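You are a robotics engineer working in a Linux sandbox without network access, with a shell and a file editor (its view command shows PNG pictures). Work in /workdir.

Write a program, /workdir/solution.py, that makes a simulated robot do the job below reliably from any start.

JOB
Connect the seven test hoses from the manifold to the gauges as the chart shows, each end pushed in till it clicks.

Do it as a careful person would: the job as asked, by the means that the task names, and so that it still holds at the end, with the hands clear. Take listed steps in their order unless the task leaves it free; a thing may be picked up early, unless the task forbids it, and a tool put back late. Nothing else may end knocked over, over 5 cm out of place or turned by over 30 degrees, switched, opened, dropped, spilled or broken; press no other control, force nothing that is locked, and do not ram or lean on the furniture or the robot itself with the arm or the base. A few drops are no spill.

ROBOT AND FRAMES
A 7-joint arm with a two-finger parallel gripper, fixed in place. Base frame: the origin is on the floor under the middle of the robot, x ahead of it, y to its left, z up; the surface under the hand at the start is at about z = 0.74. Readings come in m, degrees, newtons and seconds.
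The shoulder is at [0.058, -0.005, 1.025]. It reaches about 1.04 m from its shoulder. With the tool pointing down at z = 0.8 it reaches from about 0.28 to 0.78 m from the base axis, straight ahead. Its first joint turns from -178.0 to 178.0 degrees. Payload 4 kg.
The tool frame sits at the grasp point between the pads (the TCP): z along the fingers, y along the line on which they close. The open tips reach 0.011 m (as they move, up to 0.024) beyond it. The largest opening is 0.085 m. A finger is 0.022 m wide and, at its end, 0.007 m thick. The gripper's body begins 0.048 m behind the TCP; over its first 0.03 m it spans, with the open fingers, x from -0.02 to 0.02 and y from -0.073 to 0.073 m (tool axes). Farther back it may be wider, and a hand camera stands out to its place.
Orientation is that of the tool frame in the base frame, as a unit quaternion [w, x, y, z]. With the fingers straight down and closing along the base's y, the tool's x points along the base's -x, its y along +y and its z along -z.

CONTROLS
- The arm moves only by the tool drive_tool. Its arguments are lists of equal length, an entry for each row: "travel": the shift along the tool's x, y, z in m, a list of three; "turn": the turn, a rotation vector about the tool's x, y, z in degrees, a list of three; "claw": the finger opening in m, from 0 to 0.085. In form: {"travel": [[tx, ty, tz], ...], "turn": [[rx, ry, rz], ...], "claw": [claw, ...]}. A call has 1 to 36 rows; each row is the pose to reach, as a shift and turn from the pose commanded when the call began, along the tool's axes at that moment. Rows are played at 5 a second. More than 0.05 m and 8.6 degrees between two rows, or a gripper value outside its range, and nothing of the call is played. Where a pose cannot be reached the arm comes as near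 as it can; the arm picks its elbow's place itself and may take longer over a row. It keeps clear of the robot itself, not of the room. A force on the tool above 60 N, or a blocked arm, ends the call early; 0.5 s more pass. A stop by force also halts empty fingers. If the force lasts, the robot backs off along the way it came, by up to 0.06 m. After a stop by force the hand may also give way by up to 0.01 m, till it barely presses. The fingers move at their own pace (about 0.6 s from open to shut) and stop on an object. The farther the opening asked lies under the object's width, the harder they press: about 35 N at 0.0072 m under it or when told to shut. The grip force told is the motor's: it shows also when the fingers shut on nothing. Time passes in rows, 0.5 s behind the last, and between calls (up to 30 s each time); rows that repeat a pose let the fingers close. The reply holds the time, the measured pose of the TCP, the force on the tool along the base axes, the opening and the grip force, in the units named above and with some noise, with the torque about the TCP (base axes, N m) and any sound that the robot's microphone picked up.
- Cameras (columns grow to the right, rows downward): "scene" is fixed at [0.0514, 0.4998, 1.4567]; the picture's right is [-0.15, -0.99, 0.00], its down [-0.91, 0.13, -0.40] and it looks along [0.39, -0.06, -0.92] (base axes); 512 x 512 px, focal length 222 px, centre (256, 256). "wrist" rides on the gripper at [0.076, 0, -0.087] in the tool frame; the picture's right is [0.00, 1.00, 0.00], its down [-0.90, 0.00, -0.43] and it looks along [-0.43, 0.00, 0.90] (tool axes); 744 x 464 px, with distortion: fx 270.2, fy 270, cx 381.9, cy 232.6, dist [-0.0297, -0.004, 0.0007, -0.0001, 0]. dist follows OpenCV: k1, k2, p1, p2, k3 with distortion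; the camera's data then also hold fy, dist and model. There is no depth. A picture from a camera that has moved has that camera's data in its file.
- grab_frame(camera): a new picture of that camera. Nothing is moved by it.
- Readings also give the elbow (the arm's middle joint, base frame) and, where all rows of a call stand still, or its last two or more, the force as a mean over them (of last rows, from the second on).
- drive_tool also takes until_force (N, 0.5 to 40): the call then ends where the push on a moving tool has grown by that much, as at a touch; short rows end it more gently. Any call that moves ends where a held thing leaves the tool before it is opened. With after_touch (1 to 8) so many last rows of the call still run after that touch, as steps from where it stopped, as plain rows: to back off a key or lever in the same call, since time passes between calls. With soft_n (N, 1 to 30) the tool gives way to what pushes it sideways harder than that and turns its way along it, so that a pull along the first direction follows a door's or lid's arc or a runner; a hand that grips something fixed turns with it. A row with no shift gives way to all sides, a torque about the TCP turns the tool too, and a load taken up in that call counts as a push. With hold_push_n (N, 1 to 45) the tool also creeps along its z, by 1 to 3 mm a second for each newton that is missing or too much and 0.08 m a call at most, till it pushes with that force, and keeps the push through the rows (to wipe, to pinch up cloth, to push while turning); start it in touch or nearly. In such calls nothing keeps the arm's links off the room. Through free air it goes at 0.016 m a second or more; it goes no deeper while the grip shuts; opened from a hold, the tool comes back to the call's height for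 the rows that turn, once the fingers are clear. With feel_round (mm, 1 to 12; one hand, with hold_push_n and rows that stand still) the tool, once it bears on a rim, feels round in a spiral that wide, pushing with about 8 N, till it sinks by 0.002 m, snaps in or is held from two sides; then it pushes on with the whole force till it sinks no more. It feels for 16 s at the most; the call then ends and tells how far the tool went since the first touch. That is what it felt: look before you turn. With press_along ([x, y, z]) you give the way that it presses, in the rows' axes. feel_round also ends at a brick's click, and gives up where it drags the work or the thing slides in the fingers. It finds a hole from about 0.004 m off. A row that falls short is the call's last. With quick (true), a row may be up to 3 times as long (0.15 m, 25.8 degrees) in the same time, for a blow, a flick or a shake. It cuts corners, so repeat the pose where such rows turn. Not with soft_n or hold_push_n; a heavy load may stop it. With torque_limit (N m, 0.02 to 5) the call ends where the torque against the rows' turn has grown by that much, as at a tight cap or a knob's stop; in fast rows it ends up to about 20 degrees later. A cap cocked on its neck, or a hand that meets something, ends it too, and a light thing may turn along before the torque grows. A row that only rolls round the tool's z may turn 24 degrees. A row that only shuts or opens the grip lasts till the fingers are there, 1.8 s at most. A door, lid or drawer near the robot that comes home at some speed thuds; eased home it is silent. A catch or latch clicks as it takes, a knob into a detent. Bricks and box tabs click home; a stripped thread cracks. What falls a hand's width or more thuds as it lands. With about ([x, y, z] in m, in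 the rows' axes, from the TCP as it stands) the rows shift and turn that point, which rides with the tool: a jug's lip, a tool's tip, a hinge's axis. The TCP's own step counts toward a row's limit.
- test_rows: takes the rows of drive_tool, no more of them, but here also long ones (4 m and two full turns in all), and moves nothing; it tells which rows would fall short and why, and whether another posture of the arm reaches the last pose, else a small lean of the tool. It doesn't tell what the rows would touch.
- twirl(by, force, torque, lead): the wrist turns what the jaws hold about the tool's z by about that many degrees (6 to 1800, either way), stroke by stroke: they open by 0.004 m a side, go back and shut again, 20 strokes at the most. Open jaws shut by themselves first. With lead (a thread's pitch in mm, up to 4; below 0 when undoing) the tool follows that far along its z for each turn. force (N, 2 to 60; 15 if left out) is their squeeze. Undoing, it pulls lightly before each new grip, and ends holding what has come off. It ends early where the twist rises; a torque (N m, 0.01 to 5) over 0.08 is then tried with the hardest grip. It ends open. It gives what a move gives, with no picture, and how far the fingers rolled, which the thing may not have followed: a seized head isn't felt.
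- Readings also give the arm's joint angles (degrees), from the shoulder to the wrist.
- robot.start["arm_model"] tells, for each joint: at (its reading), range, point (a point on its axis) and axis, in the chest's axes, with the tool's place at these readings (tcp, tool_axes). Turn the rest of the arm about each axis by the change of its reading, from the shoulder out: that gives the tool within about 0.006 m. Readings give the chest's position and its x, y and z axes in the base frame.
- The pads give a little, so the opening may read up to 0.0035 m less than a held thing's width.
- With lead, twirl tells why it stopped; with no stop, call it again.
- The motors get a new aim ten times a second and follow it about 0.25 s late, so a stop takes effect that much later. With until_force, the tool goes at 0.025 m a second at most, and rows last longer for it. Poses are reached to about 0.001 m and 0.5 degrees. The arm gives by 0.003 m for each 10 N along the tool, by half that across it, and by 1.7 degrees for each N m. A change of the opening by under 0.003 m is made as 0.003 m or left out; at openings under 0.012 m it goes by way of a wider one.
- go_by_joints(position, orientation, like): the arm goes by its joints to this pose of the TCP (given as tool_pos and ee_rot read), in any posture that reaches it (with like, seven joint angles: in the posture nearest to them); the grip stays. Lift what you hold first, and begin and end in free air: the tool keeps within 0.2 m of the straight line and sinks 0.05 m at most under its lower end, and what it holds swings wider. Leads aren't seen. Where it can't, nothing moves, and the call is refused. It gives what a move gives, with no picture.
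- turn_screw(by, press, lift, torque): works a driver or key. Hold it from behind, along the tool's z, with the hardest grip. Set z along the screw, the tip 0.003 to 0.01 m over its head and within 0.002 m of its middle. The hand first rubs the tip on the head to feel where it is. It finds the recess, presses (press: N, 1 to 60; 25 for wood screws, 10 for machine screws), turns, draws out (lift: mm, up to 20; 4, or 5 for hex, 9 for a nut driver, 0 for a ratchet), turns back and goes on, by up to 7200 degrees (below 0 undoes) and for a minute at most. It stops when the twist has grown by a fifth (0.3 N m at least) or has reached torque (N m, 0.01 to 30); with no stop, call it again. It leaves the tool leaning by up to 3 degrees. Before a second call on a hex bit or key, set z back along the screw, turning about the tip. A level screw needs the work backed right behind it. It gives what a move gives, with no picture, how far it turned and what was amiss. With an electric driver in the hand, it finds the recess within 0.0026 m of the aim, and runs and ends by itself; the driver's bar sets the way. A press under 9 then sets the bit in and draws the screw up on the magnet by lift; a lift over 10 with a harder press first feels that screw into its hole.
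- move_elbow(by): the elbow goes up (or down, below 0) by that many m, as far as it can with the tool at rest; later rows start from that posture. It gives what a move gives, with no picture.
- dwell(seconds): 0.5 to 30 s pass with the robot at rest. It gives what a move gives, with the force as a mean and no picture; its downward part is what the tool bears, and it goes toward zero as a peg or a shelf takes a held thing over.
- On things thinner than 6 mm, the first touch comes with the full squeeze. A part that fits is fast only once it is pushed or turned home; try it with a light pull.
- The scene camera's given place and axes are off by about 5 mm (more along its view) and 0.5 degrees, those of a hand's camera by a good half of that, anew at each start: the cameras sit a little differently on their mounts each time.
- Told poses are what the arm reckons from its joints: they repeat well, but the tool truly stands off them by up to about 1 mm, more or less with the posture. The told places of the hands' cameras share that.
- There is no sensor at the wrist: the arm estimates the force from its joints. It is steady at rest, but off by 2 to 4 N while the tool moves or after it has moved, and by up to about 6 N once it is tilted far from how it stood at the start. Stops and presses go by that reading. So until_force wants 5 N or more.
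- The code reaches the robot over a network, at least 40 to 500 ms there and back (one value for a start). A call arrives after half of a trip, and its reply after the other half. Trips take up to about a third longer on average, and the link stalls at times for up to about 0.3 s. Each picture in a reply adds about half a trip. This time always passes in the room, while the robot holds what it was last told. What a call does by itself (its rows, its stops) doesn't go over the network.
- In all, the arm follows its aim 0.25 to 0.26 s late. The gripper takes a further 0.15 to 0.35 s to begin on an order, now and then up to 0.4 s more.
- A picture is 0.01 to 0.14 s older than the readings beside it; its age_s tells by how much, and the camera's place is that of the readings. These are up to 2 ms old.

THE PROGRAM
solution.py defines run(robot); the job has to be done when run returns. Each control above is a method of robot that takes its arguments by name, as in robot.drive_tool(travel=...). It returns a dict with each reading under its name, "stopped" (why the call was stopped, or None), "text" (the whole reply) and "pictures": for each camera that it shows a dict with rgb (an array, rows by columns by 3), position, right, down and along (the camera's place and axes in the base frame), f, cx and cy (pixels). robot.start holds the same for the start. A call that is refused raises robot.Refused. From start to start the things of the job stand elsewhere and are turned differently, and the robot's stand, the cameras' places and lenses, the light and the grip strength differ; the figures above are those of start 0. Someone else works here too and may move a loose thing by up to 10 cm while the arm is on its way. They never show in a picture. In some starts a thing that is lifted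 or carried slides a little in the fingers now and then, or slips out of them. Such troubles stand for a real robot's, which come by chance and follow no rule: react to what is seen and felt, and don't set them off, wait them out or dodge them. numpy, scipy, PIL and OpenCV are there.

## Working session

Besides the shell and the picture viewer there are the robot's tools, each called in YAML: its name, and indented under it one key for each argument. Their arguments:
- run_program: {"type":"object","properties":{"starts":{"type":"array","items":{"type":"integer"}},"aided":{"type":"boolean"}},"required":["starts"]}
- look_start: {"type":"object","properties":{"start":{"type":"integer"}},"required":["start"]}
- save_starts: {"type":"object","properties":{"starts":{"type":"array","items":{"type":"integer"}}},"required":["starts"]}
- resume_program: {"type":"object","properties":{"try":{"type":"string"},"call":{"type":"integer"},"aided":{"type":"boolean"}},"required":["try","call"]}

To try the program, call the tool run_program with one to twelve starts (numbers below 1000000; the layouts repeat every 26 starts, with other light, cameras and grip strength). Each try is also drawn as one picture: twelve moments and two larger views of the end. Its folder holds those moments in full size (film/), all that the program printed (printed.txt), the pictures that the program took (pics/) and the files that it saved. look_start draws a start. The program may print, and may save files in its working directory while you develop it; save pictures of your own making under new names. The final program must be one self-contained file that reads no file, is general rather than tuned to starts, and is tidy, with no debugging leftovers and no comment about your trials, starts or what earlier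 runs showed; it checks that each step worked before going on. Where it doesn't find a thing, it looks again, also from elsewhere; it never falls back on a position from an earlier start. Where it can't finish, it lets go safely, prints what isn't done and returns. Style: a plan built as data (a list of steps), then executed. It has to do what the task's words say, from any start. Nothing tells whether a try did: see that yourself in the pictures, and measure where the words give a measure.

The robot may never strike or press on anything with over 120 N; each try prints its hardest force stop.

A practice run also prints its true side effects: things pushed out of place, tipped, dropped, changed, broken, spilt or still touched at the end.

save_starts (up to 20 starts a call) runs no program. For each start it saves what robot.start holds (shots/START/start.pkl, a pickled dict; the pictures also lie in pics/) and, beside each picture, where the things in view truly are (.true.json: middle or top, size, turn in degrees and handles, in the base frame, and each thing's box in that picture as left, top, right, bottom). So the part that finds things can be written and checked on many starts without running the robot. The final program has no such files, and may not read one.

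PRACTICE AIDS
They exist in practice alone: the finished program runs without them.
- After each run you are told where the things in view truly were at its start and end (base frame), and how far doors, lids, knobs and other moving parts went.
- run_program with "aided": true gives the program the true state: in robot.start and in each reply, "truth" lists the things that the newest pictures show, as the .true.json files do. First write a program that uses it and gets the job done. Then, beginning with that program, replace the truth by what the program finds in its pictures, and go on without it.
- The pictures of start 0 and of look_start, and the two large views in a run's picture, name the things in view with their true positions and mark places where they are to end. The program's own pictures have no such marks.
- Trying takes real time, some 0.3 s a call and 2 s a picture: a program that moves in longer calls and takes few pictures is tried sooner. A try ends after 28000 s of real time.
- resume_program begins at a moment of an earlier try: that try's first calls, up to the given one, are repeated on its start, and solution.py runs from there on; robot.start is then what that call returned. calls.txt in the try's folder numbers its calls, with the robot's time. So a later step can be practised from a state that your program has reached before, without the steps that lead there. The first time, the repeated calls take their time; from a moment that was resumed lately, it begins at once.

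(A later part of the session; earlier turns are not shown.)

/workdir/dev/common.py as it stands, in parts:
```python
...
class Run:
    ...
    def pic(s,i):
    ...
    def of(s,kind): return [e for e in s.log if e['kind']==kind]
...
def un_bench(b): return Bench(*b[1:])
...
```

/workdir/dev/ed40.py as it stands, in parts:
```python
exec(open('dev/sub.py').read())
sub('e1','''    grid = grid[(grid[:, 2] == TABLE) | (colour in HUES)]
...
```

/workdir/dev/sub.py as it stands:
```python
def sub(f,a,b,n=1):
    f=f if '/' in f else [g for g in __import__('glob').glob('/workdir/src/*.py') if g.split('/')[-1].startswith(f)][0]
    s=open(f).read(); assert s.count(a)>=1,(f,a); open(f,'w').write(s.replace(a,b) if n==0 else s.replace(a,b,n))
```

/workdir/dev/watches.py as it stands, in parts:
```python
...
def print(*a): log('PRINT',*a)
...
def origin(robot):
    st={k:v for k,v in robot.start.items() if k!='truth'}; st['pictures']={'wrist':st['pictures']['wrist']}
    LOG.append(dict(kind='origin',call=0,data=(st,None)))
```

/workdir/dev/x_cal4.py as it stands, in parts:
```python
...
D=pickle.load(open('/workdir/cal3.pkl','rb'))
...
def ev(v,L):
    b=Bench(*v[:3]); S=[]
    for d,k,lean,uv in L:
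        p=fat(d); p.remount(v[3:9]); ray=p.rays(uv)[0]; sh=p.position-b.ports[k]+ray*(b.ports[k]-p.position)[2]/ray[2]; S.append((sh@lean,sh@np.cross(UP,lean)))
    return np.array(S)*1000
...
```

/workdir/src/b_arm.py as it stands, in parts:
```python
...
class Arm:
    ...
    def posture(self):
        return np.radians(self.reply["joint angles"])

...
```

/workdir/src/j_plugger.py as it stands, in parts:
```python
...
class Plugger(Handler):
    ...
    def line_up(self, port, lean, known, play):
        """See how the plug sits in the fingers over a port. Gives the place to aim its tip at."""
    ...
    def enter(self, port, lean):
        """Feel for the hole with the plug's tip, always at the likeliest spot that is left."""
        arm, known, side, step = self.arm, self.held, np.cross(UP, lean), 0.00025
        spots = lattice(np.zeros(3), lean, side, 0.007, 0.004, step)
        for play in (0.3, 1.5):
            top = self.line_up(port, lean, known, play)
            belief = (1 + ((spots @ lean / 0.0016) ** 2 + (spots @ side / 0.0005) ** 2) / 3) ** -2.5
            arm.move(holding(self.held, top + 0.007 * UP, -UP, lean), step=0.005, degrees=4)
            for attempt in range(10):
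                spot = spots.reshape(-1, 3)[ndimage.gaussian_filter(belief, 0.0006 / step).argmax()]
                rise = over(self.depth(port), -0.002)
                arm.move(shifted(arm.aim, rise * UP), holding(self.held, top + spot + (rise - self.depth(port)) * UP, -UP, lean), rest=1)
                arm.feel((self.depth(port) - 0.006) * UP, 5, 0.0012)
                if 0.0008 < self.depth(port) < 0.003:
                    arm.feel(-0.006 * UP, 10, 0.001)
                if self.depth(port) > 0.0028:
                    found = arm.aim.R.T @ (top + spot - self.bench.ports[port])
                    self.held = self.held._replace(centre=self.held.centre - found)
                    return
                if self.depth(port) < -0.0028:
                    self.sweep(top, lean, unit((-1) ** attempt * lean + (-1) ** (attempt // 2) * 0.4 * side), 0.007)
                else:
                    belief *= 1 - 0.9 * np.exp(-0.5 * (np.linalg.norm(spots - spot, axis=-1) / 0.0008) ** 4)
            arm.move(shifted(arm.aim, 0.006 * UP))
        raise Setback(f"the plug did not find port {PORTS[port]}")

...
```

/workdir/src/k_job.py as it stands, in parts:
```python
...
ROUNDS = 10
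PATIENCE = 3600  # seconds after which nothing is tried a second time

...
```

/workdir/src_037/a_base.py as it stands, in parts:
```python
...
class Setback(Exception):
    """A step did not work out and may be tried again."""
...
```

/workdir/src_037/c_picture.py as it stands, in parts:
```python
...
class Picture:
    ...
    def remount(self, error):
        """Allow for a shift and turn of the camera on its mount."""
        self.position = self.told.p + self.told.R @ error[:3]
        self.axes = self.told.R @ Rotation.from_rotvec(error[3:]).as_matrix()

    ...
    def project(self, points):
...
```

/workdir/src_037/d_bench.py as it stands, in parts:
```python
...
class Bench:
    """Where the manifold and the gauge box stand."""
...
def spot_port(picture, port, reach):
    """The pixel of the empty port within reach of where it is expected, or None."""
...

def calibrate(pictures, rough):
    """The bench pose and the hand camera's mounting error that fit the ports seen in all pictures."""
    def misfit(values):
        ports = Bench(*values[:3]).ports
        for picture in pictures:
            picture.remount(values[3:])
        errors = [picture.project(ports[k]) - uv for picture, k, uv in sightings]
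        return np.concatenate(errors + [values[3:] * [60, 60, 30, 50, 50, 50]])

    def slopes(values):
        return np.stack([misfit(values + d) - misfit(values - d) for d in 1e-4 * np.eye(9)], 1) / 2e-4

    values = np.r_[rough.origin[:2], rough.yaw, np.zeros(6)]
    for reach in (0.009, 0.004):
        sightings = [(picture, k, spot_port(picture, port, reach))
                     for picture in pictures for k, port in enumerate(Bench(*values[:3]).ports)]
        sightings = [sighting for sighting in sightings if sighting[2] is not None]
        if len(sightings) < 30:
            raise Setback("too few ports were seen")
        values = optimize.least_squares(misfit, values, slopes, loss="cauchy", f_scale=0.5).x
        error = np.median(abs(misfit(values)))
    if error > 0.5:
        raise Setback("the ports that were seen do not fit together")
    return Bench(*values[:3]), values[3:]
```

View /workdir/v/m.png

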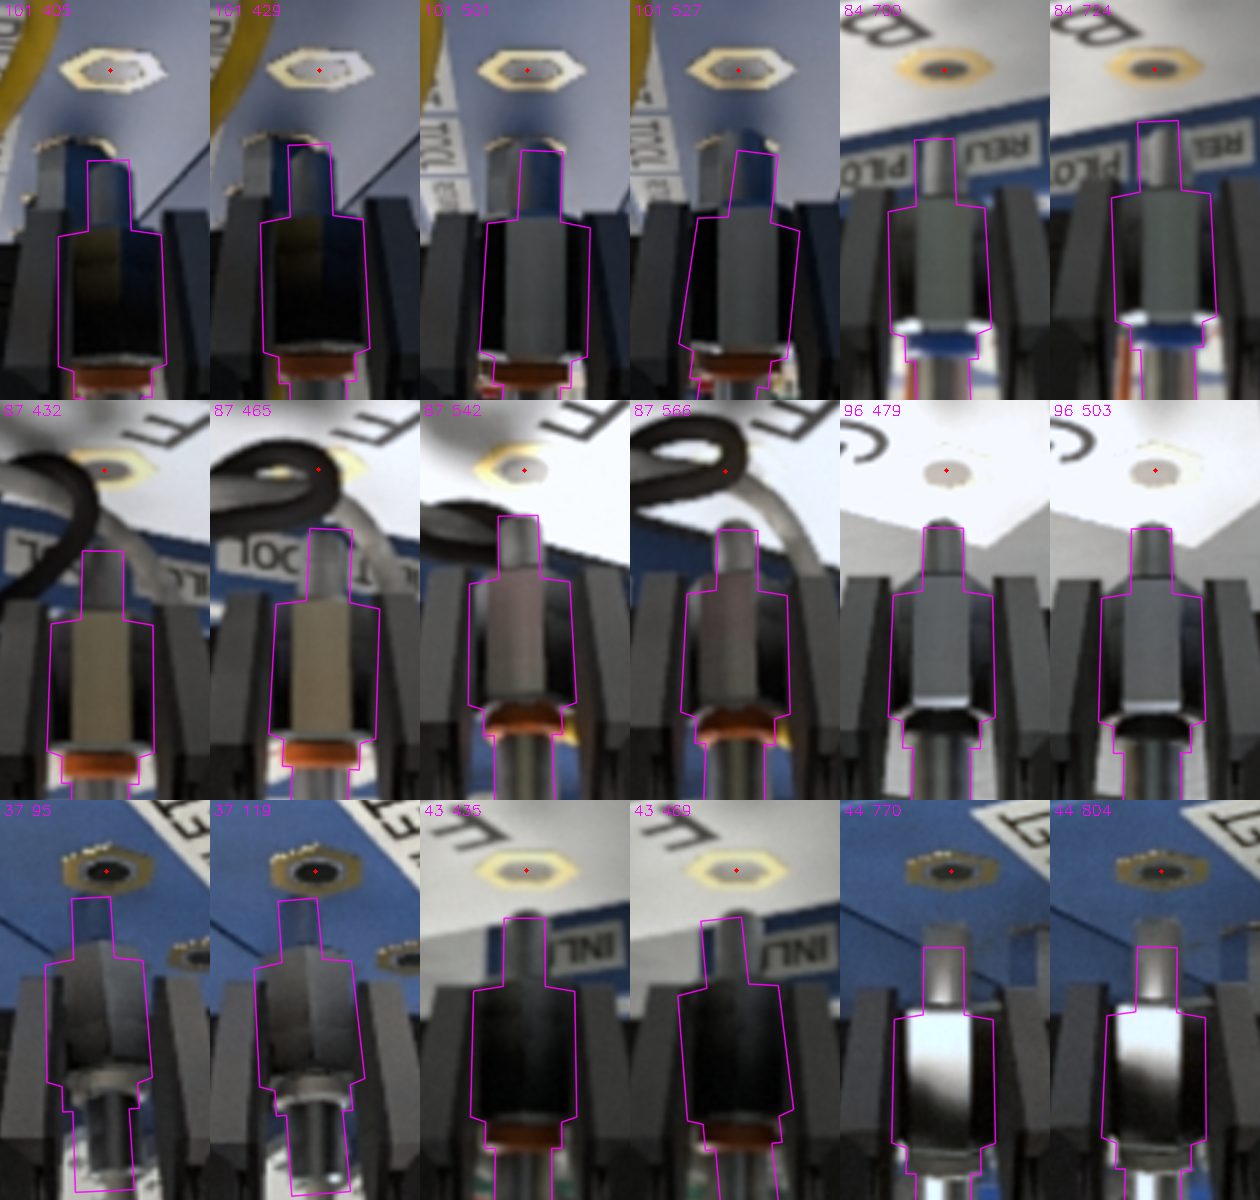

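```bash
cd /workdir; export OMP_NUM_THREADS=1 OPENBLAS_NUM_THREADS=1; rm -rf src_041; cp -r src src_041; python3 - <<'E'
exec(open('dev/sub.py').read())
t=open('src/d_bench.py').read()
a=t.index('def calibrate(')
t=t[:a]+'''def calibrate(pictures, rough):
    """The bench pose and the hand camera's mounting error that fit the ports seen in all pictures.

    Each picture may stray by a little more, as the arm's reckoning does with its posture.
    """
    def misfit(values):
        ports, mount, strays = Bench(*values[:3]).ports, values[3:9], values[9:].reshape(-1, 6)
        errors = []
        for picture, stray, seen in zip(pictures, strays, sightings):
            picture.remount(mount + stray)
            errors.append(picture.project(ports[list(seen)]) - np.reshape(list(seen.values()), (-1, 2)))
        return np.concatenate(errors + [mount * [60, 60, 30, 50, 50, 50], strays * np.repeat([400, 250], 3)], axis=None)

    def slopes(values):
        return np.stack([misfit(values + d) - misfit(values - d) for d in 1e-4 * np.eye(len(values))], 1) / 2e-4

    values = np.r_[rough.origin[:2], rough.yaw, np.zeros(6 + 6 * len(pictures))]
    for reach in (0.009, 0.004):
        sightings = [[spot_port(picture, port, reach) for port in Bench(*values[:3]).ports] for picture in pictures]
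        sightings = [{k: uv for k, uv in enumerate(seen) if uv is not None} for seen in sightings]
        if sum(map(len, sightings)) < 30:
            raise Setback("too few ports were seen")
        values = optimize.least_squares(misfit, values, slopes, loss="soft_l1", f_scale=0.5).x
        error = np.median(abs(misfit(values)))
    if error > 0.3:
        raise Setback("the ports that were seen do not fit together")
    return Bench(*values[:3]), values[3:9]


'''
open('src/d_bench.py','w').write(t)
sub('j','''        for play in (0.3, 1.5):
            top = self.line_up(port, lean, known, play)
            belief = (1 + ((spots @ lean / 0.0016) ** 2 + (spots @ side / 0.0005) ** 2) / 3) ** -2.5''','''        for play, spread, touches in ((0.3, 0.0005, 10), (1.5, 0.0009, 18)):
            top = self.line_up(port, lean, known, play)
            belief = (1 + ((spots @ lean / 0.0016) ** 2 + (spots @ side / spread) ** 2) / 3) ** -2.5''')
sub('j','for attempt in range(10):\n                spot','for attempt in range(touches):\n                spot')
sub('k','PATIENCE = 3600','PATIENCE = 4500')
E
cat > dev/x_cal5.py <<'E'
exec(open('/workdir/dev/x_cal4.py').read().split('s=0.15')[0])
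M=[];A=[];_ls=optimize.least_squares;last=[0]
def ls(f,*a,**k):
    r=_ls(f,*a,**k); last[0]=np.median(abs(r.fun)),r.nfev; return r
optimize.least_squares=ls
for r,(res,C,L) in D.items():
    R=Run(r); e=R.of('calibrate')[-1]; P=[R.pic(a) for a in e['args'][0]]
    for p in P: p.remount(np.zeros(6))
    t=time.time(); b,m=calibrate(P,un_bench(e['args'][1])); t=time.time()-t
    S=ev(np.r_[b.origin[:2],b.yaw,m],L); M.append((np.median(S[:,0]),np.sqrt(np.mean(S[:,1]**2)),t,*last[0],np.linalg.norm(b.origin[:2]-res[0][1:3])*1000)); A.append(S)
M=np.array(M);A=np.vstack(A); print('lean med: mean %.2f sd %.2f range %.1f %.1f | side rms %.2f max %.2f'%(M[:,0].mean(),M[:,0].std(),M[:,0].min(),M[:,0].max(),np.sqrt(np.mean(M[:,1]**2)),M[:,1].max()),'max t,err,nfev,shift',M[:,2:].max(0))
E
time python3 dev/x_cal5.py
```

```text
lean med: mean 0.11 sd 0.67 range -1.4 1.3 | side rms 0.49 max 0.80 max t,err,nfev,shift [ 1.2484  0.0672 18.      0.5529]
real	0m41.120s
user	0m40.734s
sys	0m0.244s
```

```bash
cd /workdir; cat src/a_base.py src/b_arm.py
```

```text
"""Connect the seven test hoses from the manifold to the gauges as the chart shows.

The bench frame has its origin on the table under the manifold's middle port,
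x along the ports from A to G, y toward the gauges and z up.
"""
from collections import namedtuple
from contextlib import suppress
from functools import partial
from itertools import product

import cv2
import numpy as np
from scipy import ndimage, optimize, spatial
from scipy.spatial.transform import Rotation

TABLE = 0.74
PORT_HEIGHT = 0.042
PORT_PITCH = 0.045
GAUGE_ROW = 0.13
TABLE_EDGE = -0.165
HOSE_LENGTH = 0.336
SWING_ROWS = 5  # a hanging hose swings to and fro once in so many rows
MAST = np.array([-0.053, 0.177, 1.52])
HUES = {"red": 3, "orange": 28, "yellow": 71, "green": 142, "blue": 245}

# The chart: for each hose, its manifold port and its gauge.
CHART = {"red": ("A", "RELIEF"), "blue": ("B", "HIGH"), "yellow": ("C", "TOOL"), "green": ("D", "LOW"),
         "white": ("E", "INLET"), "orange": ("F", "PILOT"), "black": ("G", "RETURN")}
PORTS = [*"ABCDEFG", "HIGH", "LOW", "RELIEF", "PILOT", "TOOL", "RETURN", "INLET"]
ENDS = {colour: [PORTS.index(name) for name in names] for colour, names in CHART.items()}

UP = np.array([0.0, 0.0, 1.0])
Pose = namedtuple("Pose", "p R")
Plug = namedtuple("Plug", "centre way score")
Hose = namedtuple("Hose", "points seen plugs")


class Setback(Exception):
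    """A step did not work out and may be tried again."""


class Shortfall(Setback):
    """The arm could not follow its rows."""


# ---------------------------------------------------------------- geometry

def unit(v):
    v = np.asarray(v, float)
    return v / np.maximum(np.linalg.norm(v, axis=-1, keepdims=True), 1e-12)


def dot(a, b):
    return (a * b).sum(-1)


def heading(angle):
    """Level unit vectors for angles in radians."""
    return np.stack([np.cos(angle), np.sin(angle), np.zeros_like(angle)], -1)


def at_height(points, height):
    """Points moved up or down to a height over the table."""
    return points * [1, 1, 0] + (TABLE + height) * UP


def turn(axis, degrees):
    return Rotation.from_rotvec(np.radians(degrees) * unit(axis)).as_matrix()


def frame(z, x):
    """Axes (as columns) with the given z, and x as near as can be to the given one."""
    z = unit(z)
    x = unit(x - z * dot(x, z)[..., None])
    return np.stack([x, np.cross(z, x), np.broadcast_to(z, x.shape)], -1)


def shifted(pose, by):
    return Pose(pose.p + by, pose.R)


def between(a, b, step=0.04, degrees=8.0):
    """Poses from a (left out) to b, no farther apart than the given step and turn."""
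    w = Rotation.from_matrix(a.R.T @ b.R).as_rotvec()
    n = int(np.ceil(max(np.linalg.norm(b.p - a.p) / step, np.degrees(np.linalg.norm(w)) / degrees, 0.5)))
    return [Pose(a.p + (b.p - a.p) * k / n, a.R @ Rotation.from_rotvec(w * k / n).as_matrix())
            for k in range(1, n + 1)]


def through(start, poses, step=0.04, degrees=8.0):
    rows = []
    for pose in poses:
        rows += between(rows[-1] if rows else start, pose, step, degrees)
    return rows


def pick_out(poses, k):
    return Pose(poses.p[k], poses.R[k])


def stacked(poses):
    return Pose(np.array([pose.p for pose in poses]), np.array([pose.R for pose in poses]))


def combinations(*choices):
    """Every combination of the choices, as one flat array for each."""
    return [values.ravel() for values in np.meshgrid(*choices)]


def over(value, limit):
    return np.maximum(value - limit, 0)


def curve(start, out, end, back):
    """Points on a smooth curve that leaves start by out and arrives at end against back."""
    t = np.linspace(0, 1, 60)[:, None]
    return (1 - t) ** 3 * start + 3 * t * (1 - t) * ((1 - t) * (start + out) + t * (end + back)) + t ** 3 * end


def read_pose(reply):
    w, x, y, z = reply["ee_rot"]
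    return Pose(np.array(reply["tool_pos"], float), Rotation.from_quat([x, y, z, w]).as_matrix())


def lattice(centre, ex, ey, half_x, half_y, step):
    """A grid of points in a plane, as rows along ey and columns along ex."""
    nx, ny = round(half_x / step), round(half_y / step)
    ys, xs = np.mgrid[-ny:ny + 1, -nx:nx + 1] * step
    return centre + xs[..., None] * ex + ys[..., None] * ey


# ---------------------------------------------------------------- the arm

class Kinematics:
    """The arm's joints, for many postures at once."""

    def __init__(self, start):
        model = start["arm_model"]
        axes, origin = np.array(start["chest axes"]).T, np.array(start["chest position"])
        self.zero = np.radians(model["at"])
        self.limit = np.radians(model["range"])
        self.points = np.array(model["point"]) @ axes.T + origin
        self.axes = unit(np.array(model["axis"]) @ axes.T)
        self.tool = Pose(axes @ model["tcp"] + origin, axes @ np.array(model["tool_axes"]).T)

    def forward(self, q):
        R, t = np.broadcast_to(np.eye(3), (len(q), 3, 3)), np.zeros((len(q), 3))
        points, axes = [], []
        for i, (point, axis) in enumerate(zip(self.points, self.axes)):
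            points.append(R @ point + t)
            axes.append(R @ axis)
            R = R @ Rotation.from_rotvec((q[:, i, None] - self.zero[i]) * axis).as_matrix()
            t = points[-1] - R @ point
        return R @ self.tool.p + t, R @ self.tool.R, np.stack(points, 1), np.stack(axes, 1)

    def mast_gap(self, q):
        """How far the arm's links stay from the mast on the pedestal and from its head."""
        tcp, _, points, _ = self.forward(q)
        corners = [points[:, 1], points[:, 3], points[:, 5], tcp]
        links = np.concatenate([np.linspace(a, b, 12) for a, b in zip(corners, corners[1:])])
        pole = np.linalg.norm((links - MAST)[..., :2], axis=-1) - 0.09
        return np.minimum(pole, np.linalg.norm(links - MAST - [0.04, 0, 0], axis=-1) - 0.125).min(0)

    def solve(self, p, R, margin=4.0):
        """Elbow-up postures for tool poses, and whether they reach them within the limits.

        Toward the mast, the elbow swivels so that the arm reaches around it.
        """
        wrist = p - 0.31 * R[:, :, 2] - self.points[0]
        q = np.tile([0.0, 0.6, 0.0, 1.4, 0.0, 1.0, 0.0], (len(p), 1))
        bearing = np.arctan2(wrist[:, 1], wrist[:, 0])
        swivel = -np.clip(2 * (bearing - np.radians(80)), 0, np.radians(85))
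        q[:, 0], q[:, 2] = bearing + swivel / 2, swivel
        axes = self.forward(q)[3]
        tool_z, forearm = R[:, :, 2], -axes[:, 4]
        hinge = unit(np.cross(forearm, tool_z))
        q[:, 4] = np.arctan2(dot(np.cross(axes[:, 5], hinge), axes[:, 4]), dot(axes[:, 5], hinge))
        q[:, 5] = np.arccos(np.clip(dot(forearm, tool_z), -1, 1))
        _, now, _, axes = self.forward(q)
        q[:, 6] = np.arctan2(dot(np.cross(now[:, :, 0], R[:, :, 0]), axes[:, 6]), dot(now[:, :, 0], R[:, :, 0]))
        low, high = (self.limit + np.radians([margin, -margin])).T
        low[3] = np.radians(12 + margin)
        for k in range(24):
            q = np.clip(q, low, high)
            tcp, now, points, axes = self.forward(q)
            error = np.hstack([p - tcp, 0.3 * Rotation.from_matrix(R @ now.transpose(0, 2, 1)).as_rotvec()])
            if k == 23:
                break
            J = np.concatenate([np.cross(axes, tcp[:, None] - points), 0.3 * axes], 2)
            drift = np.zeros_like(q)
            drift[:, 2] = 0.3 * (swivel - q[:, 2]) * (k < 14)
            for _ in range(2):
                rest = error - np.einsum("nj,njk->nk", drift, J)
                gram = J.transpose(0, 2, 1) @ J + 2e-4 * np.eye(6)
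                step = drift + (J @ np.linalg.solve(gram, rest[..., None]))[..., 0]
                free = ~(((q <= low) & (step < 0)) | ((q >= high) & (step > 0)))
                J, drift = J * free[..., None], drift * free
            q = q + step * np.minimum(1, 0.4 / np.maximum(abs(step).max(1, keepdims=True), 1e-9))
        return q, (np.linalg.norm(error, axis=1) < 0.002) & (abs(q[:, 2] - swivel) < np.radians(50)) & (self.mast_gap(q) > 0)


class Arm:
    """Moves the tool through poses given in the base frame and takes pictures."""

    def __init__(self, robot):
        self.robot = robot
        self.joints = Kinematics(robot.start)
        self.reply = robot.start
        self.aim = read_pose(robot.start)
        self.claw = 0.085
        self.clicks = self.pops = 0
        self.mount = np.zeros(6)
        self.balance = np.ones(3, np.float32)
        self.eyes = []
        self._note_eye(Picture(robot.start["pictures"]["wrist"]))

    @property
    def pose(self):
        return read_pose(self.reply)

    @property
    def posture(self):
        return np.radians(self.reply["joint angles"])

    @property
    def easy_posture(self):
        """The posture that the arm would take by choice where it is, since its elbow drifts as it follows rows."""
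        (q,), (reached,) = self.joints.solve(*stacked([self.aim]))
        q[6] += 2 * np.pi * np.round((self.posture[6] - q[6]) / (2 * np.pi))
        return q if reached and abs(q - self.posture).max() < np.radians(110) else self.posture

    @property
    def force(self):
        return np.array(self.reply.get("mean force", self.reply["wrist_force"]))

    @property
    def opening(self):
        return self.reply["opening"]

    def _listen(self, reply):
        sounds = " ".join(line for line in reply["text"].splitlines() if line.startswith("heard"))
        self.clicks += "snap" in sounds or "click" in sounds
        self.pops += sounds.count("pop")
        if "pop" in sounds:
            self.aim = self.pose
            raise Setback("a plug was pulled out of its port")

    def _note(self, reply):
        self.reply = reply
        self._listen(reply)

    def _note_eye(self, picture):
        """Keep the hand camera's told pose in the tool frame, as a median over the pictures."""
        tool = self.pose
        self.eyes.append(np.c_[tool.R.T @ picture.told.R, tool.R.T @ (picture.told.p - tool.p)])
        eye = np.median(self.eyes, 0)
        self.eye = Pose(eye[:, 3], Rotation.from_matrix(eye[:, :3]).as_matrix())

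    def _drive(self, rows, force=None):
        """Play rows, perhaps only till the hand meets a force. Tells whether it did."""
        start, guard = self.aim, {"until_force": force} if force else {}
        self._note(self.robot.drive_tool(
            travel=[(start.R.T @ (row.p - start.p)).tolist() for row in rows],
            turn=[Rotation.from_matrix(start.R.T @ row.R).as_rotvec(degrees=True).tolist() for row in rows],
            claw=[self.claw] * len(rows), **guard))
        stopped, short = self.reply["stopped"] or "", "out of reach" in self.reply["text"]
        self.aim = self.pose if stopped or short else rows[-1]
        if short:
            raise Shortfall("the hand fell short")
        if stopped and "as was asked" not in stopped:
            raise Setback("the hand was stopped")
        return bool(stopped)

    def move(self, *poses, claw=None, step=0.03, degrees=7.0, rest=0):
        """Go straight through the poses."""
        if claw is not None:
            self.claw = float(claw)
        rows = through(self.aim, poses or [self.aim], step, degrees)
        rows += rows[-1:] * rest
        for first in range(0, len(rows), 20):
            self._drive(rows[first:first + 20])

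    def feel(self, shift, force, step):
        """Go straight by a shift, or till the hand meets something. Tells whether it did."""
        start = self.aim
        met = self._drive(between(start, shifted(start, shift), max(step, np.linalg.norm(shift) / 30)), force)
        if met:
            self.aim = shifted(start, unit(shift) * dot(self.pose.p - start.p, unit(shift)))
        return met

    def venture(self, rows, force):
        """Play rows, but turn back where the hand is held back by about a force. Tells whether it was."""
        start = self.aim
        held_back = self._drive(rows, force) or bool(force and np.linalg.norm(self.force) > 0.75 * force)
        if held_back:
            reached = np.argmin([np.linalg.norm(row.p - self.aim.p) + 0.1 * np.linalg.norm(row.R - self.aim.R) for row in rows])
            with suppress(Shortfall):
                self.move(*rows[:reached][::-1], start, step=0.048, degrees=8.3)
        return held_back

    def _joint_way(self, pose, postures, shares):
        """Poses at shares of the way to a pose, on which the joints turn evenly from one posture to another."""
        shares = np.r_[0, shares, 1][:, None]
        blend = np.hstack([1 - shares, shares])
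        p, R = self.joints.forward(blend @ postures)[:2]
        errors = Rotation.from_matrix([self.aim.R @ R[0].T, pose.R @ R[-1].T]).as_rotvec()
        p, R = p + blend @ [self.aim.p - p[0], pose.p - p[-1]], Rotation.from_rotvec(blend @ errors).as_matrix() @ R
        return [Pose(*row) for row in zip(p, R)][1:-1]

    def glide(self, pose, posture, force=None):
        """Venture to a pose as the joints would, so gently that a hanging hose is not set swinging."""
        postures = np.array([self.easy_posture, posture])
        steps = len(through(self.aim, self._joint_way(pose, postures, [0.25, 0.5, 0.75, 1]), 0.035, 6.5))
        if steps > 22:
            return (self.glide(*self._joint_way(pose, postures, [0.5]), postures.mean(0), force)
                    or self.glide(pose, posture, force))
        speeds = np.convolve(np.ones(steps), np.convolve(*np.ones((2, 1 if force else SWING_ROWS))))
        way = self._joint_way(pose, postures, np.cumsum(speeds) / speeds.sum())
        try:
            return self.venture(through(self.aim, way, 0.048, 8.3), force)
        except Shortfall:
            self.swing(pose, posture)
            return False

    def swing(self, pose, posture):
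        """Go to a pose in free air by the joints."""
        x, y, z, w = Rotation.from_matrix(pose.R).as_quat()
        try:
            self._note(self.robot.go_by_joints(position=pose.p.tolist(), orientation=[w, x, y, z],
                                               like=np.degrees(posture).tolist()))
        except self.robot.Refused:
            if min(pose.p[2], self.aim.p[2]) < TABLE + 0.14:
                raise Setback("the arm found no way to a pose") from None
            self.move(pose)
        self.aim = pose
        if self.reply["stopped"] or np.linalg.norm(self.pose.p - pose.p) > 0.005:
            self.aim = self.pose
            raise Setback("the arm was stopped on its way")

    def look(self, camera="wrist"):
        reply = self.robot.grab_frame(camera=camera)
        self._listen(reply)
        picture = Picture(reply["pictures"][camera])
        if camera == "wrist":
            self._note_eye(picture)
            axes = picture.told.R @ self.eye.R.T
            picture.tool = Pose(picture.told.p - axes @ self.eye.p, axes)
            picture.rgb *= self.balance
            picture.remount(self.mount)
            picture.hide_fingers(self.opening)
        return picture
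```

```bash
cd /workdir; cat src/i_hands.py
```

```text
# ---------------------------------------------------------------- handling hoses

# A handle is a plug, or a stretch of hose at some length along it.
Choice = namedtuple("Choice", "cost handle grasp along")
# A stop is a place (bench frame) for the held handle, or for the tip that hangs from it. A firm one is met exactly.
Stop = namedtuple("Stop", "place hanging firm", defaults=(False, False))
LANE = -0.08
LEASH = 0.215
# The grasps that are weighed up, as choices for each field with the best one first.
PLUG_GRASPS = Grasp(np.radians([56, 66, 45, 35, 20, 10, 0, -10]),
                    np.radians([0, -8, 8, -16, 16, -30, 30, -45, 45, -60, 60, -90, 90, -120, 120, -150, 150, 180]),
                    (0, -0.0012), (0.028, 0.023), [1])
HOSE_GRASPS = Grasp(np.radians([0, 20, -20, 40, -40, 55, -55]), np.radians([0, -30, 30]),
                    (0.014, 0.006, -0.001, -0.0037), (0.045, 0.028, 0.018), [1, -1])


def hose_needed(ferrule, plug):
    """The length of hose that joins an upright ferrule to a held plug without a sharp bend."""
    span = plug.centre - 0.055 * plug.way - (ferrule + 0.03 * UP)
    bends = np.arccos(np.clip([unit(span)[..., 2], dot(unit(span), plug.way)], -1, 1))
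    return np.linalg.norm(span, axis=-1) + 0.06 + 0.006 * (bends ** 2).sum(0)


class Handler:
    """Picks hoses up, carries them and lays them down."""

    def __init__(self, mover):
        self.arm, self.mover, self.random = mover.arm, mover, mover.random
        self.colour = self.held = self.along = None
        self.curl, self.far_end, self.entangled = 0.0, None, False

    @property
    def room(self):
        return self.mover.room

    @property
    def bench(self):
        return self.room.bench

    @property
    def anchor(self):
        """The port in which the other end of the held hose is seated, or None."""
        return next(iter(self.room.anchors(self.colour)), None)

    def grasp_costs(self, poses, claw, hoses):
        """What speaks against coming down to tool poses and shutting the fingers there."""
        cost = np.full(len(poses.p), np.inf)
        fits = (self.room.gaps(poses, claw, [])[0] > 0.0005) & (self.mover.reach(poses) < 0.73) & (poses.R[:, 2, 2] < -0.3)
        if fits.any():
            poses = pick_out(poses, fits)
            stages = [(0, claw), (0, claw - 0.01), (0.012, claw), (0.03, claw), (0.06, claw)]
            solid, fingers, body = np.min([self.room.gaps(shifted(poses, rise * UP), opening, hoses)
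                                           for rise, opening in stages], 0)
            strain = np.maximum(*(self.mover.postures(shifted(poses, rise * UP))[1] for rise in (0, 0.06)))
            cost[fits] = (np.where(solid > 0.0005, strain, np.inf) + 500 * over(0.004, fingers) + 100 * over(0.005, body)
                          + 3 * abs(poses.R[:, 2, 1]))
        return cost

    def taking_costs(self, plugs):
        """What would speak against taking plugs that come to rest about as given."""
        hoses = self.room.others(self.colour)
        costs = [np.min([extra + self.grasp_costs(grasp_pose(plugs._replace(way=plugs.way @ turn(UP, veer)),
                                                             SQUARE._replace(tilt=np.radians(tilt))), SQUARE.claw, hoses)
                         for tilt, extra in ((56, 0), (45, 0.2), (35, 1.2))], 0) for veer in (-30, 0, 30)]
        return np.minimum(costs, 4).mean(0)

    def best_grasp(self, colour, handle, along, chance):
        options = PLUG_GRASPS if along is None else HOSE_GRASPS
        luck = chance * self.random.random(len(options.tilt))
        missed = sum(1.5 for miss in self.room.misses if np.linalg.norm(miss - handle.centre) < 0.025)
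        hoses, own, choices = self.room.others(colour), without(self.room.hoses[colour], handle), []
        for claw in options.claw:
            grasps = Grasp(*combinations(*options._replace(claw=claw)))
            poses = grasp_pose(handle, grasps)
            _, fingers, body = np.min([self.room.gaps(shifted(poses, rise * UP), claw, [own]) for rise in (0, 0.015)], 0)
            steep = np.interp(np.degrees(grasps.tilt), [20, 35, 45], [1.6, 0.5, 0]) * (along is None)
            cost = (self.grasp_costs(poses, claw, hoses) + 500 * over(0.004, fingers) + np.minimum(40 * over(0.005, body), 1)
                    + 0.8 * abs(grasps.tilt - options.tilt[0]) + steep + 0.5 * np.log(options.claw[0] / claw)
                    + (250 if along is None else 50) * (options.depth[0] - grasps.depth)
                    + np.interp(grasps.tilt, np.sort(options.tilt), luck))
            k = cost.argmin()
            choices.append(Choice(cost[k] + missed, handle, Grasp(*(values[k] for values in grasps)), along))
        return self.cheapest(choices, 0)

    def cheapest(self, choices, chance):
        """The best of the choices; by chance another one gets its turn."""
        return min(choices, key=lambda choice: choice.cost + chance * self.random.random(),
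                   default=Choice(np.inf, None, None, None))

    def curl_from(self, colour, handle, grasp):
        """How far a hose that is taken so curls to the hand's one side (1) or to the other (-1)."""
        aside = (self.room.hoses[colour].points.mean(0) - handle.centre) @ grasp_pose(handle, grasp).R[:, 1]
        return np.clip(aside / 0.018, -1, 1)

    def plug_grasp(self, colour, chance):
        """The best grasp on a free plug of a hose; of two, rather on the one from which it will arch well."""
        plugs, choices = self.room.hoses[colour].plugs, []
        for plug in plugs:
            choice = self.best_grasp(colour, settled(plug), None, chance / 2)
            bends = -self.curl_from(colour, choice.handle, choice.grasp) * self.bench.ex
            flop = self.room.flop_costs(colour, ENDS[colour][0], bends) if len(plugs) > 1 else 0
            choices.append(choice._replace(cost=choice.cost + 0.3 * flop))
        return self.cheapest(choices, chance)

    def hose_grasp(self, colour, chance):
        """The best grasp on a well seen stretch of the hose itself; at a slant to it where there is no other."""
        hose, choices = self.room.hoses[colour], []
        points, ways = hose.points.copy(), np.gradient(hose.points, axis=0)
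        lying = points[:, 2] < TABLE + 0.012
        points[lying, 2], ways[lying, 2] = TABLE + 0.003, 0
        first, wanted, weight = (28, 0.28, 16) if self.room.anchors(colour) else (6, 0.26, 8)
        ways[:0 if self.room.anchors(colour) else len(ways) // 2] *= -1
        for slant in (0, 30, -30, 55, -55):
            for k in range(first, len(points) - 6, 3):
                if hose.seen[k - 2:k + 3].min() > 0.3 and hose.seen[:k].mean() > 0.3:
                    handle = Plug(points[k], turn(UP, slant) @ unit(ways[k]), 0)
                    choice = self.best_grasp(colour, handle, HOSE_LENGTH * k / (len(points) - 1), 0)
                    doubt = 2 * over(0.7, hose.seen[k - 4:k + 5].mean()) + abs(slant) / 30
                    choices.append(choice._replace(cost=choice.cost + weight * abs(choice.along - wanted) + doubt))
            if slant <= 0 and self.cheapest(choices, 0).cost < 7:
                break
        return self.cheapest(choices, chance)

    def pick(self, colour, choice, pictures, wary):
        """Shut the fingers on a hose as chosen, after a last look at it. A wary hand leaves a plug that is in doubt."""
        arm, (_, handle, grasp, along) = self.arm, choice
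        self.mover.travel(shifted(grasp_pose(handle, grasp), 0.06 * UP))
        picture = arm.look()
        arm.aim = picture.tool
        if along is None:
            handle = fit_plug(pictures + [picture], colour, handle, 0.5, 300)
            in_view = picture.shows(picture.project(handle.centre + np.outer([-0.03, 0, 0.02], handle.way))).all()
            if wary and in_view and fit_plug([picture], colour, handle, 0.15).score < 0.55 * handle.score:
                raise Setback(f"the {colour} plug is no longer where it was")
            handle = settled(handle)
        pose = grasp_pose(handle, grasp)
        pose = shifted(pose, over(0.0005, self.room.gaps(stacked([pose]), grasp.claw, [])[0][0]) * UP)
        arm.move(shifted(pose, 0.025 * UP), claw=grasp.claw)
        bottom = pose.p - 0.002 * (along is not None) * UP
        if all(arm.feel(bottom - arm.aim.p, force, 0.004) and arm.pose.p[2] > pose.p[2] + 0.002 for force in (8, 12)):
            raise Setback("the fingers came down on something")
        held = in_tool(handle, arm.pose)
        arm.move(claw=0, rest=1)
        least, most = (0.0125, 0.0195) if along is None else (0.0015, 0.006)
        if not least < arm.opening < most or arm.reply["grip_force"] < 1.5:
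            self.room.misses.append(handle.centre)
            raise Setback(f"the fingers did not get hold of the {colour} hose")
        self.colour, self.held, self.along, self.curl = colour, held, along, self.curl_from(colour, handle, grasp)
        points = self.room.hoses[colour].points
        nearest = np.linalg.norm(points - handle.centre + 0.025 * handle.way, axis=1).argmin()
        self.far_end = points[0 if nearest > len(points) / 2 else -1]
        x, y, _ = self.bench.local(points).T
        self.entangled = bool(self.room.seated) and ((abs(x) < 0.19) & (y > -0.04)).any()

    def spot_costs(self, spots):
        """What speaks against a free plug coming to rest at spots on the bench."""
        x, y, _ = np.moveaxis(self.bench.local(spots), -1, 0)
        cost = (np.minimum(250 * over(TABLE_EDGE + 0.025, y), 10) + ((abs(x) < 0.19) & (y > -0.045)) * (1.5 + 2 * (y > 0.15))
                + 40 * over(0.04, hose_gap(spots, self.room.others(self.colour)))
                + 30 * over(abs(np.linalg.norm(spots[..., :2], axis=-1) - 0.52), 0.2))
        for port in self.room.seated:
            cost += 60 * over(0.045, np.linalg.norm((spots - self.bench.ports[port])[..., :2], axis=-1))
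        return cost

    def sprung(self, port, bends, ways, farther=0.0, veer=0.0):
        """Where a hose that bends one way out of a port draws its free plug, when that is left another way from it."""
        radius = 0.18 + 0.022 * dot(bends, ways)[..., None] + farther
        return at_height(self.bench.ports[port], 0.014) + radius * unit(ways + 0.15 * bends + veer * np.cross(UP, ways))

    def way_costs(self, port, bends, ways):
        """What speaks against leaving a free plug these ways from the port of its hose's other end."""
        root = at_height(self.bench.ports[port], 0.008)
        cost = np.mean([self.spot_costs(self.sprung(port, bends, ways, farther, veer))
                        for farther in (-0.035, 0, 0.035) for veer in (-0.3, -0.1, 0.1, 0.3)], 0)
        lines = root + np.linspace(0.02, 0.18, 20)[:, None] * ways[:, None]
        for colour, hose in self.room.hoses.items():
            crossing = hose_gap(lines, [guessed(at_height(hose.points, 0.008))]).min(1) < 0.006
            cost += (colour != self.colour) * (1.5 if self.room.anchors(colour) else 0.7) * crossing
        x, y, _ = self.bench.local(root + LEASH * ways).T
        barred = (abs(x) < 0.21) & (y > -0.065) | (y < TABLE_EDGE + 0.04) | (y > 0.17)
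        return cost + np.interp(dot(bends, ways), [-1, -0.4, 1], [2, 0.42, 0]) + 50 * over(-0.095, y) + np.where(barred, np.inf, 0)

    def leashed_places(self):
        """Poses in which the held handle of a seated hose could be laid down, and what speaks against them."""
        radius, bearing, skew = combinations([0.2, 0.24], np.radians(np.arange(0, 360, 6)), np.radians([-25, 0, 25]))
        centres = at_height(self.bench.ports[self.anchor], 0.0075) + radius[:, None] * heading(bearing)
        cost = self.way_costs(self.anchor, self.room.bends[self.anchor], heading(bearing)) + self.spot_costs(centres)
        ways = heading(bearing + skew)
        if self.along is not None:
            centres = centres - self.laid_length() * ways + over(0.26, self.along) * UP
        return Plug(centres, ways, 1), cost + 2 * abs(skew)

    def side_places(self, aside):
        """Poses in which the held handle could be laid down beside the fixtures, and what speaks against them."""
        side, x, y, bearing = combinations([-1, 1], np.arange(0.21, 0.45, 0.03), np.arange(-0.09, 0.23, 0.03),
                                           np.radians(np.arange(0, 360, 15)))
        plugs = Plug(at_height(self.bench.world(np.c_[side * x, y, y]), 0.0075), heading(bearing), 1)
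        ahead = 0.02 if self.along is None else 0.07
        lines = plugs.centre[:, None] + np.linspace(ahead, -self.laid_length(), 12)[:, None] * plugs.way[:, None]
        x, y, _ = np.moveaxis(self.bench.local(lines), -1, 0)
        cost = (50 * over(0.04, hose_gap(lines, self.room.others(self.colour))).mean(1) + 70 * over(-0.02, y[:, 4:]).max(1)
                + 20 * over(np.linalg.norm(lines[:, -1, :2], axis=1), 0.68) + aside * 15 * over(0.06, y).mean(1))
        cost[((abs(x) < 0.2) & (y > -0.05) | (abs(x) > 0.46) | (y < -0.11) | (y > 0.24)).any(1)] = np.inf
        return plugs, cost

    def resting_place(self, aside, chance):
        """Where the held handle can be laid flat and taken well again."""
        arm, reach = self.arm, self.mover.reach
        plugs, cost = self.side_places(aside) if self.anchor is None else self.leashed_places()
        laying = holding(self.held, tip_of(plugs) + 0.012 * UP, plugs.way, UP)
        taken = plugs if self.along is None else self.trailing_plug(plugs)
        cost += 2 * np.linalg.norm(plugs.centre - arm.pose.p, axis=1) + chance * self.random.random(len(cost))
        cost[(reach(laying) > 0.71) | (abs(reach(grasp_pose(taken, SQUARE)) - 0.485) > 0.225)] = np.inf
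        best = np.argsort(cost)[:600]
        cost = cost[best] + self.grasp_costs(pick_out(laying, best), 0.024, self.room.others(self.colour))
        best, cost = best[np.argsort(cost)[:150]], np.sort(cost)[:150]
        cost += (0.5 if aside else 1.5) * self.taking_costs(Plug(taken.centre[best], taken.way[best], 1))
        if not np.isfinite(cost.min()):
            raise Setback("there is no place to lay a hose down")
        return Plug(plugs.centre[best[cost.argmin()]], plugs.way[best[cost.argmin()]], 1)

    def hanging_tip(self, axes):
        """Where the far tip of a lifted hose hangs, from the TCP. Its curl sets it off to one side."""
        centre, way = axes @ self.held.centre, axes @ self.held.way
        if self.along is not None:
            return centre - self.tail() * UP
        under = unit(axes[..., 2] - way * dot(axes[..., 2], way)[:, None])
        off = unit((0.22 * under - way + 0.12 * self.curl * axes[..., 1]) * [1, 1, 0])
        far = 0.049 + 0.035 * np.linalg.norm(way[:, :2], axis=1, keepdims=True)
        return centre + far * off - (0.345 + 0.058 * way[:, 2:]) * UP

    def tail(self):
        """How much of the hose hangs from the fingers when they lift it."""
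        if self.along is None:
            return HOSE_LENGTH
        return 0.04 + HOSE_LENGTH - self.along if self.anchor is not None else 0.02 + max(HOSE_LENGTH - self.along, self.along)

    def laid_length(self):
        return 0.7 * self.tail()

    def trailing_plug(self, handle):
        """Where the plug that hangs from the held handle comes to lie when that is laid down as given."""
        way = -handle.way if self.anchor is None else handle.way
        return Plug(at_height(handle.centre + self.laid_length() * way, 0.0075), way, 1)

    def stop_poses(self, stop, axes, count=70):
        """Poses for a stop with the hand turned about as given, their postures and what speaks against them."""
        room, random, place = self.room, self.random, self.bench.world(stop.place)
        size = np.linspace(0, 1, count)[:, None]
        axes = Rotation.from_rotvec(0.5 * size * random.normal(0, 1, (count, 3))).as_matrix() @ axes
        stray = size * random.normal(0, 0.05, (count, 1)) * self.mover.inward(place) * (not stop.firm)
        poses = Pose(place + stray - (self.hanging_tip(axes) if stop.hanging else axes @ self.held.centre), axes)
        taut = 0
        if self.anchor is not None:
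            lead, root = (self.along or HOSE_LENGTH + 0.02) - 0.03, room.ferrule(self.anchor)
            span = poses.p + axes @ self.held.centre - root
            poses = shifted(poses, -over(np.linalg.norm(span, axis=1, keepdims=True), lead - 0.015) * unit(span))
            taut = 60 * over(hose_needed(root, in_base(self.held, poses)), lead - 0.035)
        q, strain = self.mover.postures(poses)
        solid, *soft = room.gaps(poses, self.arm.opening, room.others(self.colour))
        return poses, q, (strain + taut + 30 * np.linalg.norm(stray, axis=1) + 60 * over(0.02, np.min(soft, 0))
                          + 6 * over(axes[:, 2, 2], -0.55) + np.where(solid < 0.008, np.inf, 0))

    def route(self, stops, goal):
        """Poses and postures by way of the stops to a goal. Once it is high up, the hand turns as arm and hose allow."""
        arm, last = self.arm, (stacked([goal]), *self.mover.postures(stacked([goal])))
        high, first = np.cumsum([stop.hanging or stop.place[2] > 0.06 for stop in stops])[:, None], arm.easy_posture
        turns = arm.joints.forward(first + np.minimum(high / max(high.max() - 2, 1), 1) * (last[1][0] - first))[1]
        layers = [self.stop_poses(stop, axes) for stop, axes in zip(stops, turns)] + [last]
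        totals, before, ways = np.zeros(1), first[None], [[]]
        for _, q, cost in layers:
            steps = totals + np.square(q[:, None] - before) @ [1, 1, 1, 1, 1, 2, 0.5]
            totals, before = steps.min(1) + cost, q
            ways = [ways[parent] + [k] for k, parent in enumerate(steps.argmin(1))]
        if not np.isfinite(totals.min()):
            raise Setback("there is no way to carry a hose")
        return [(pick_out(poses, k), q[k]) for (poses, q, _), k in zip(layers, ways[totals.argmin()])]

    def passable(self, posture):
        """Whether the hand and what it holds stay clear of solids while the joints turn evenly to a posture."""
        poses = Pose(*self.arm.joints.forward(np.linspace(self.arm.easy_posture, posture, 20)[1:-1])[:2])
        return min(self.room.gaps(poses, self.arm.opening, [])[0].min(),
                   self.room.solid_gap(tip_of(in_base(self.held, poses))).min()) > 0.005

    def carry(self, stops, goal):
        """Go by way of the stops to a pose. A hose that is caught is kept low from there on, or else put back."""
        arm, route = self.arm, self.route(stops, goal)
        force = SNAG if self.anchor is not None or self.entangled else None
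        trail, ceiling, detour = [(arm.aim, arm.easy_posture)], np.inf, False
        for pose, posture in route:
            if detour and not self.passable(posture) or pose.p[2] > ceiling and pose is not route[-1][0]:
                detour = True
                continue
            detour = arm.glide(pose, posture, force)
            if arm.opening < 0.001:
                raise Setback("a hose slipped out of the fingers")
            if detour:
                ceiling = max(pose.p[2] - 0.03, arm.aim.p[2] + 0.01)
            else:
                trail.append((pose, posture))
        if detour:
            for pose, posture in trail[-2::-1] if self.place_of(trail[0][0])[2] < 0.05 else []:
                if arm.glide(pose, posture, force):
                    break
            self.give_up()
            raise Setback("a hose is caught on something")

    def place_of(self, pose):
        return self.bench.local(in_base(self.held, pose).centre)

    def landing_stops(self, landing):
        """Stops that lift the hose till it hangs, lead it around the fixtures and set its far tip on a spot."""
        def within(point, radius, front):
            x, y, z = self.bench.local(point)
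            return np.array([np.clip(x, -0.38, 0.38), max(y - 1.15 * over(np.linalg.norm(point[:2]), radius), front), z])

        x, y, z = within(in_base(self.held, self.arm.pose).centre, 0.76, -0.06)
        stops = [Stop([x, y, max(z, 0.5 * self.tail())])]
        x, y, _ = lift_off = within(self.far_end, 0.68, LANE)
        corners = [[np.sign(x) * max(abs(x), 0.25) if y > -0.05 else x, y], landing[:2]]
        if corners[0][0] * landing[0] < 0.21 * abs(corners[0][0]):
            corners[1:1] = [[np.clip(u, -0.24, 0.24), LANE] for u, v in corners if v > -0.05]
        path = [lift_off[:2]]
        for corner in corners:
            legs = int(np.ceil(np.linalg.norm(corner - path[-1]) / 0.22 - 0.1))
            path += list(np.linspace(path[-1], corner, legs + 1)[1:])
        stops += [Stop([x, y, -0.03], True)] + [Stop([*point, 0.035], True) for point in path[:-1]]
        return stops + [Stop([*landing[:2], height], True, True) for height in (0.025, -0.02)]

    def arching_stops(self, end):
        """Stops that lead the held end of a seated hose between a place and the space above the seated end."""
        root = self.bench.local(self.bench.ports[self.anchor])
        if abs(end[0]) < 0.205 and end[1] > -0.03:
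            return [Stop([*end[:2], 0.2]), Stop([*(0.35 * root + 0.65 * end)[:2], 0.275]), Stop([root[0], -0.02, 0.295])]
        return [Stop([(0.2 * root + 0.8 * end)[0], end[1] if end[1] > 0 else min(end[1], LANE), 0.16]),
                Stop([(0.6 * root + 0.4 * end)[0], min(end[1], -0.06) if end[1] < 0 else 0, 0.26])]

    def lifting_stops(self):
        """Stops that take up the held end of a seated hose.

        At the fixtures' ends it is first led back round the manifold, if it came that way, or out from under the arches.
        """
        x, y, z = here = self.place_of(self.arm.pose)
        root, course = map(self.bench.local, (self.bench.ports[self.anchor], self.room.hoses[self.colour].points))
        if abs(x) > 0.16 and y > -0.03 and z < 0.03 and len(self.room.seated) > 1:
            back, out = np.array([np.copysign(0.19, x), -0.05, 0.12]), np.array([np.copysign(0.26, x), y, 0.04])
            if root[1] > GAUGE_ROW / 2 and ((abs(course[:, 0]) < 0.135) & (course[:, 1] < 0)).any():
                return [Stop(back)] + self.arching_stops(back)
            if abs(x) < 0.24 and np.linalg.norm(out - root) < (self.along or HOSE_LENGTH) - 0.05:
                return [Stop(out)] + self.arching_stops(out)
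        return self.arching_stops(here)

    def carry_to(self, goal, landing):
        """Carry the held handle to a pose. An end that hangs from it is left at the landing (bench frame)."""
        there = self.place_of(goal)
        if self.anchor is not None:
            touch = [] if self.along is None else [Stop([*landing[:2], 0], True)]
            return self.carry(self.lifting_stops() + self.arching_stops(there)[::-1] + touch, goal)
        stops, middle = self.landing_stops(landing), 0.6 * there + 0.4 * landing
        self.far_end = at_height(self.bench.world(landing), 0.008)
        self.carry(stops + [Stop([*middle[:2], 0.4 * self.tail() + 0.6 * there[2]])], goal)

    def lay_down(self, aside=False, chance=0):
        """Lay the held hose down so that it can be taken well, perhaps aside for later."""
        arm, room = self.arm, self.room
        handle = self.resting_place(aside, chance)
        end = self.trailing_plug(handle).centre
        self.carry_to(holding(self.held, tip_of(handle) + 0.03 * UP, handle.way, UP), self.bench.local(end))
        arm.feel(-0.03 * UP, 6, 0.005)
        room.hoses[self.colour] = (guessed(np.linspace(end, handle.centre, 40)) if self.anchor is None
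                                   else trailing(room.ferrule(self.anchor), handle.centre if self.along is None else end))
        self.let_go(self.widest_opening())
        self.mover.rise(0.09)
        arm.move(claw=READY)

    def widest_opening(self):
        """How far the fingers have room to open where they are. In a narrow gap, a plug that turns would stay jammed."""
        claws = np.array([0.024, 0.032, 0.042])
        solid = np.array([self.room.gaps(stacked([self.arm.aim]), claw, [])[0][0] for claw in claws])
        return claws[solid > min(solid[0], 0.002) - 0.002].max()

    def give_up(self):
        """Open the fingers on a hose that cannot be laid down, and note where it is to be looked for."""
        below = at_height(self.arm.pose.p, 0)
        self.room.hoses[self.colour] = (guessed(below + 0.07 * heading(np.linspace(0, 2 * np.pi, 40))) if self.anchor is None
                                        else trailing(self.room.ferrule(self.anchor), below))
        self.let_go()

    def let_go(self, claw=READY):
        self.colour = self.held = self.along = None
        self.arm.move(claw=claw, rest=1)
```

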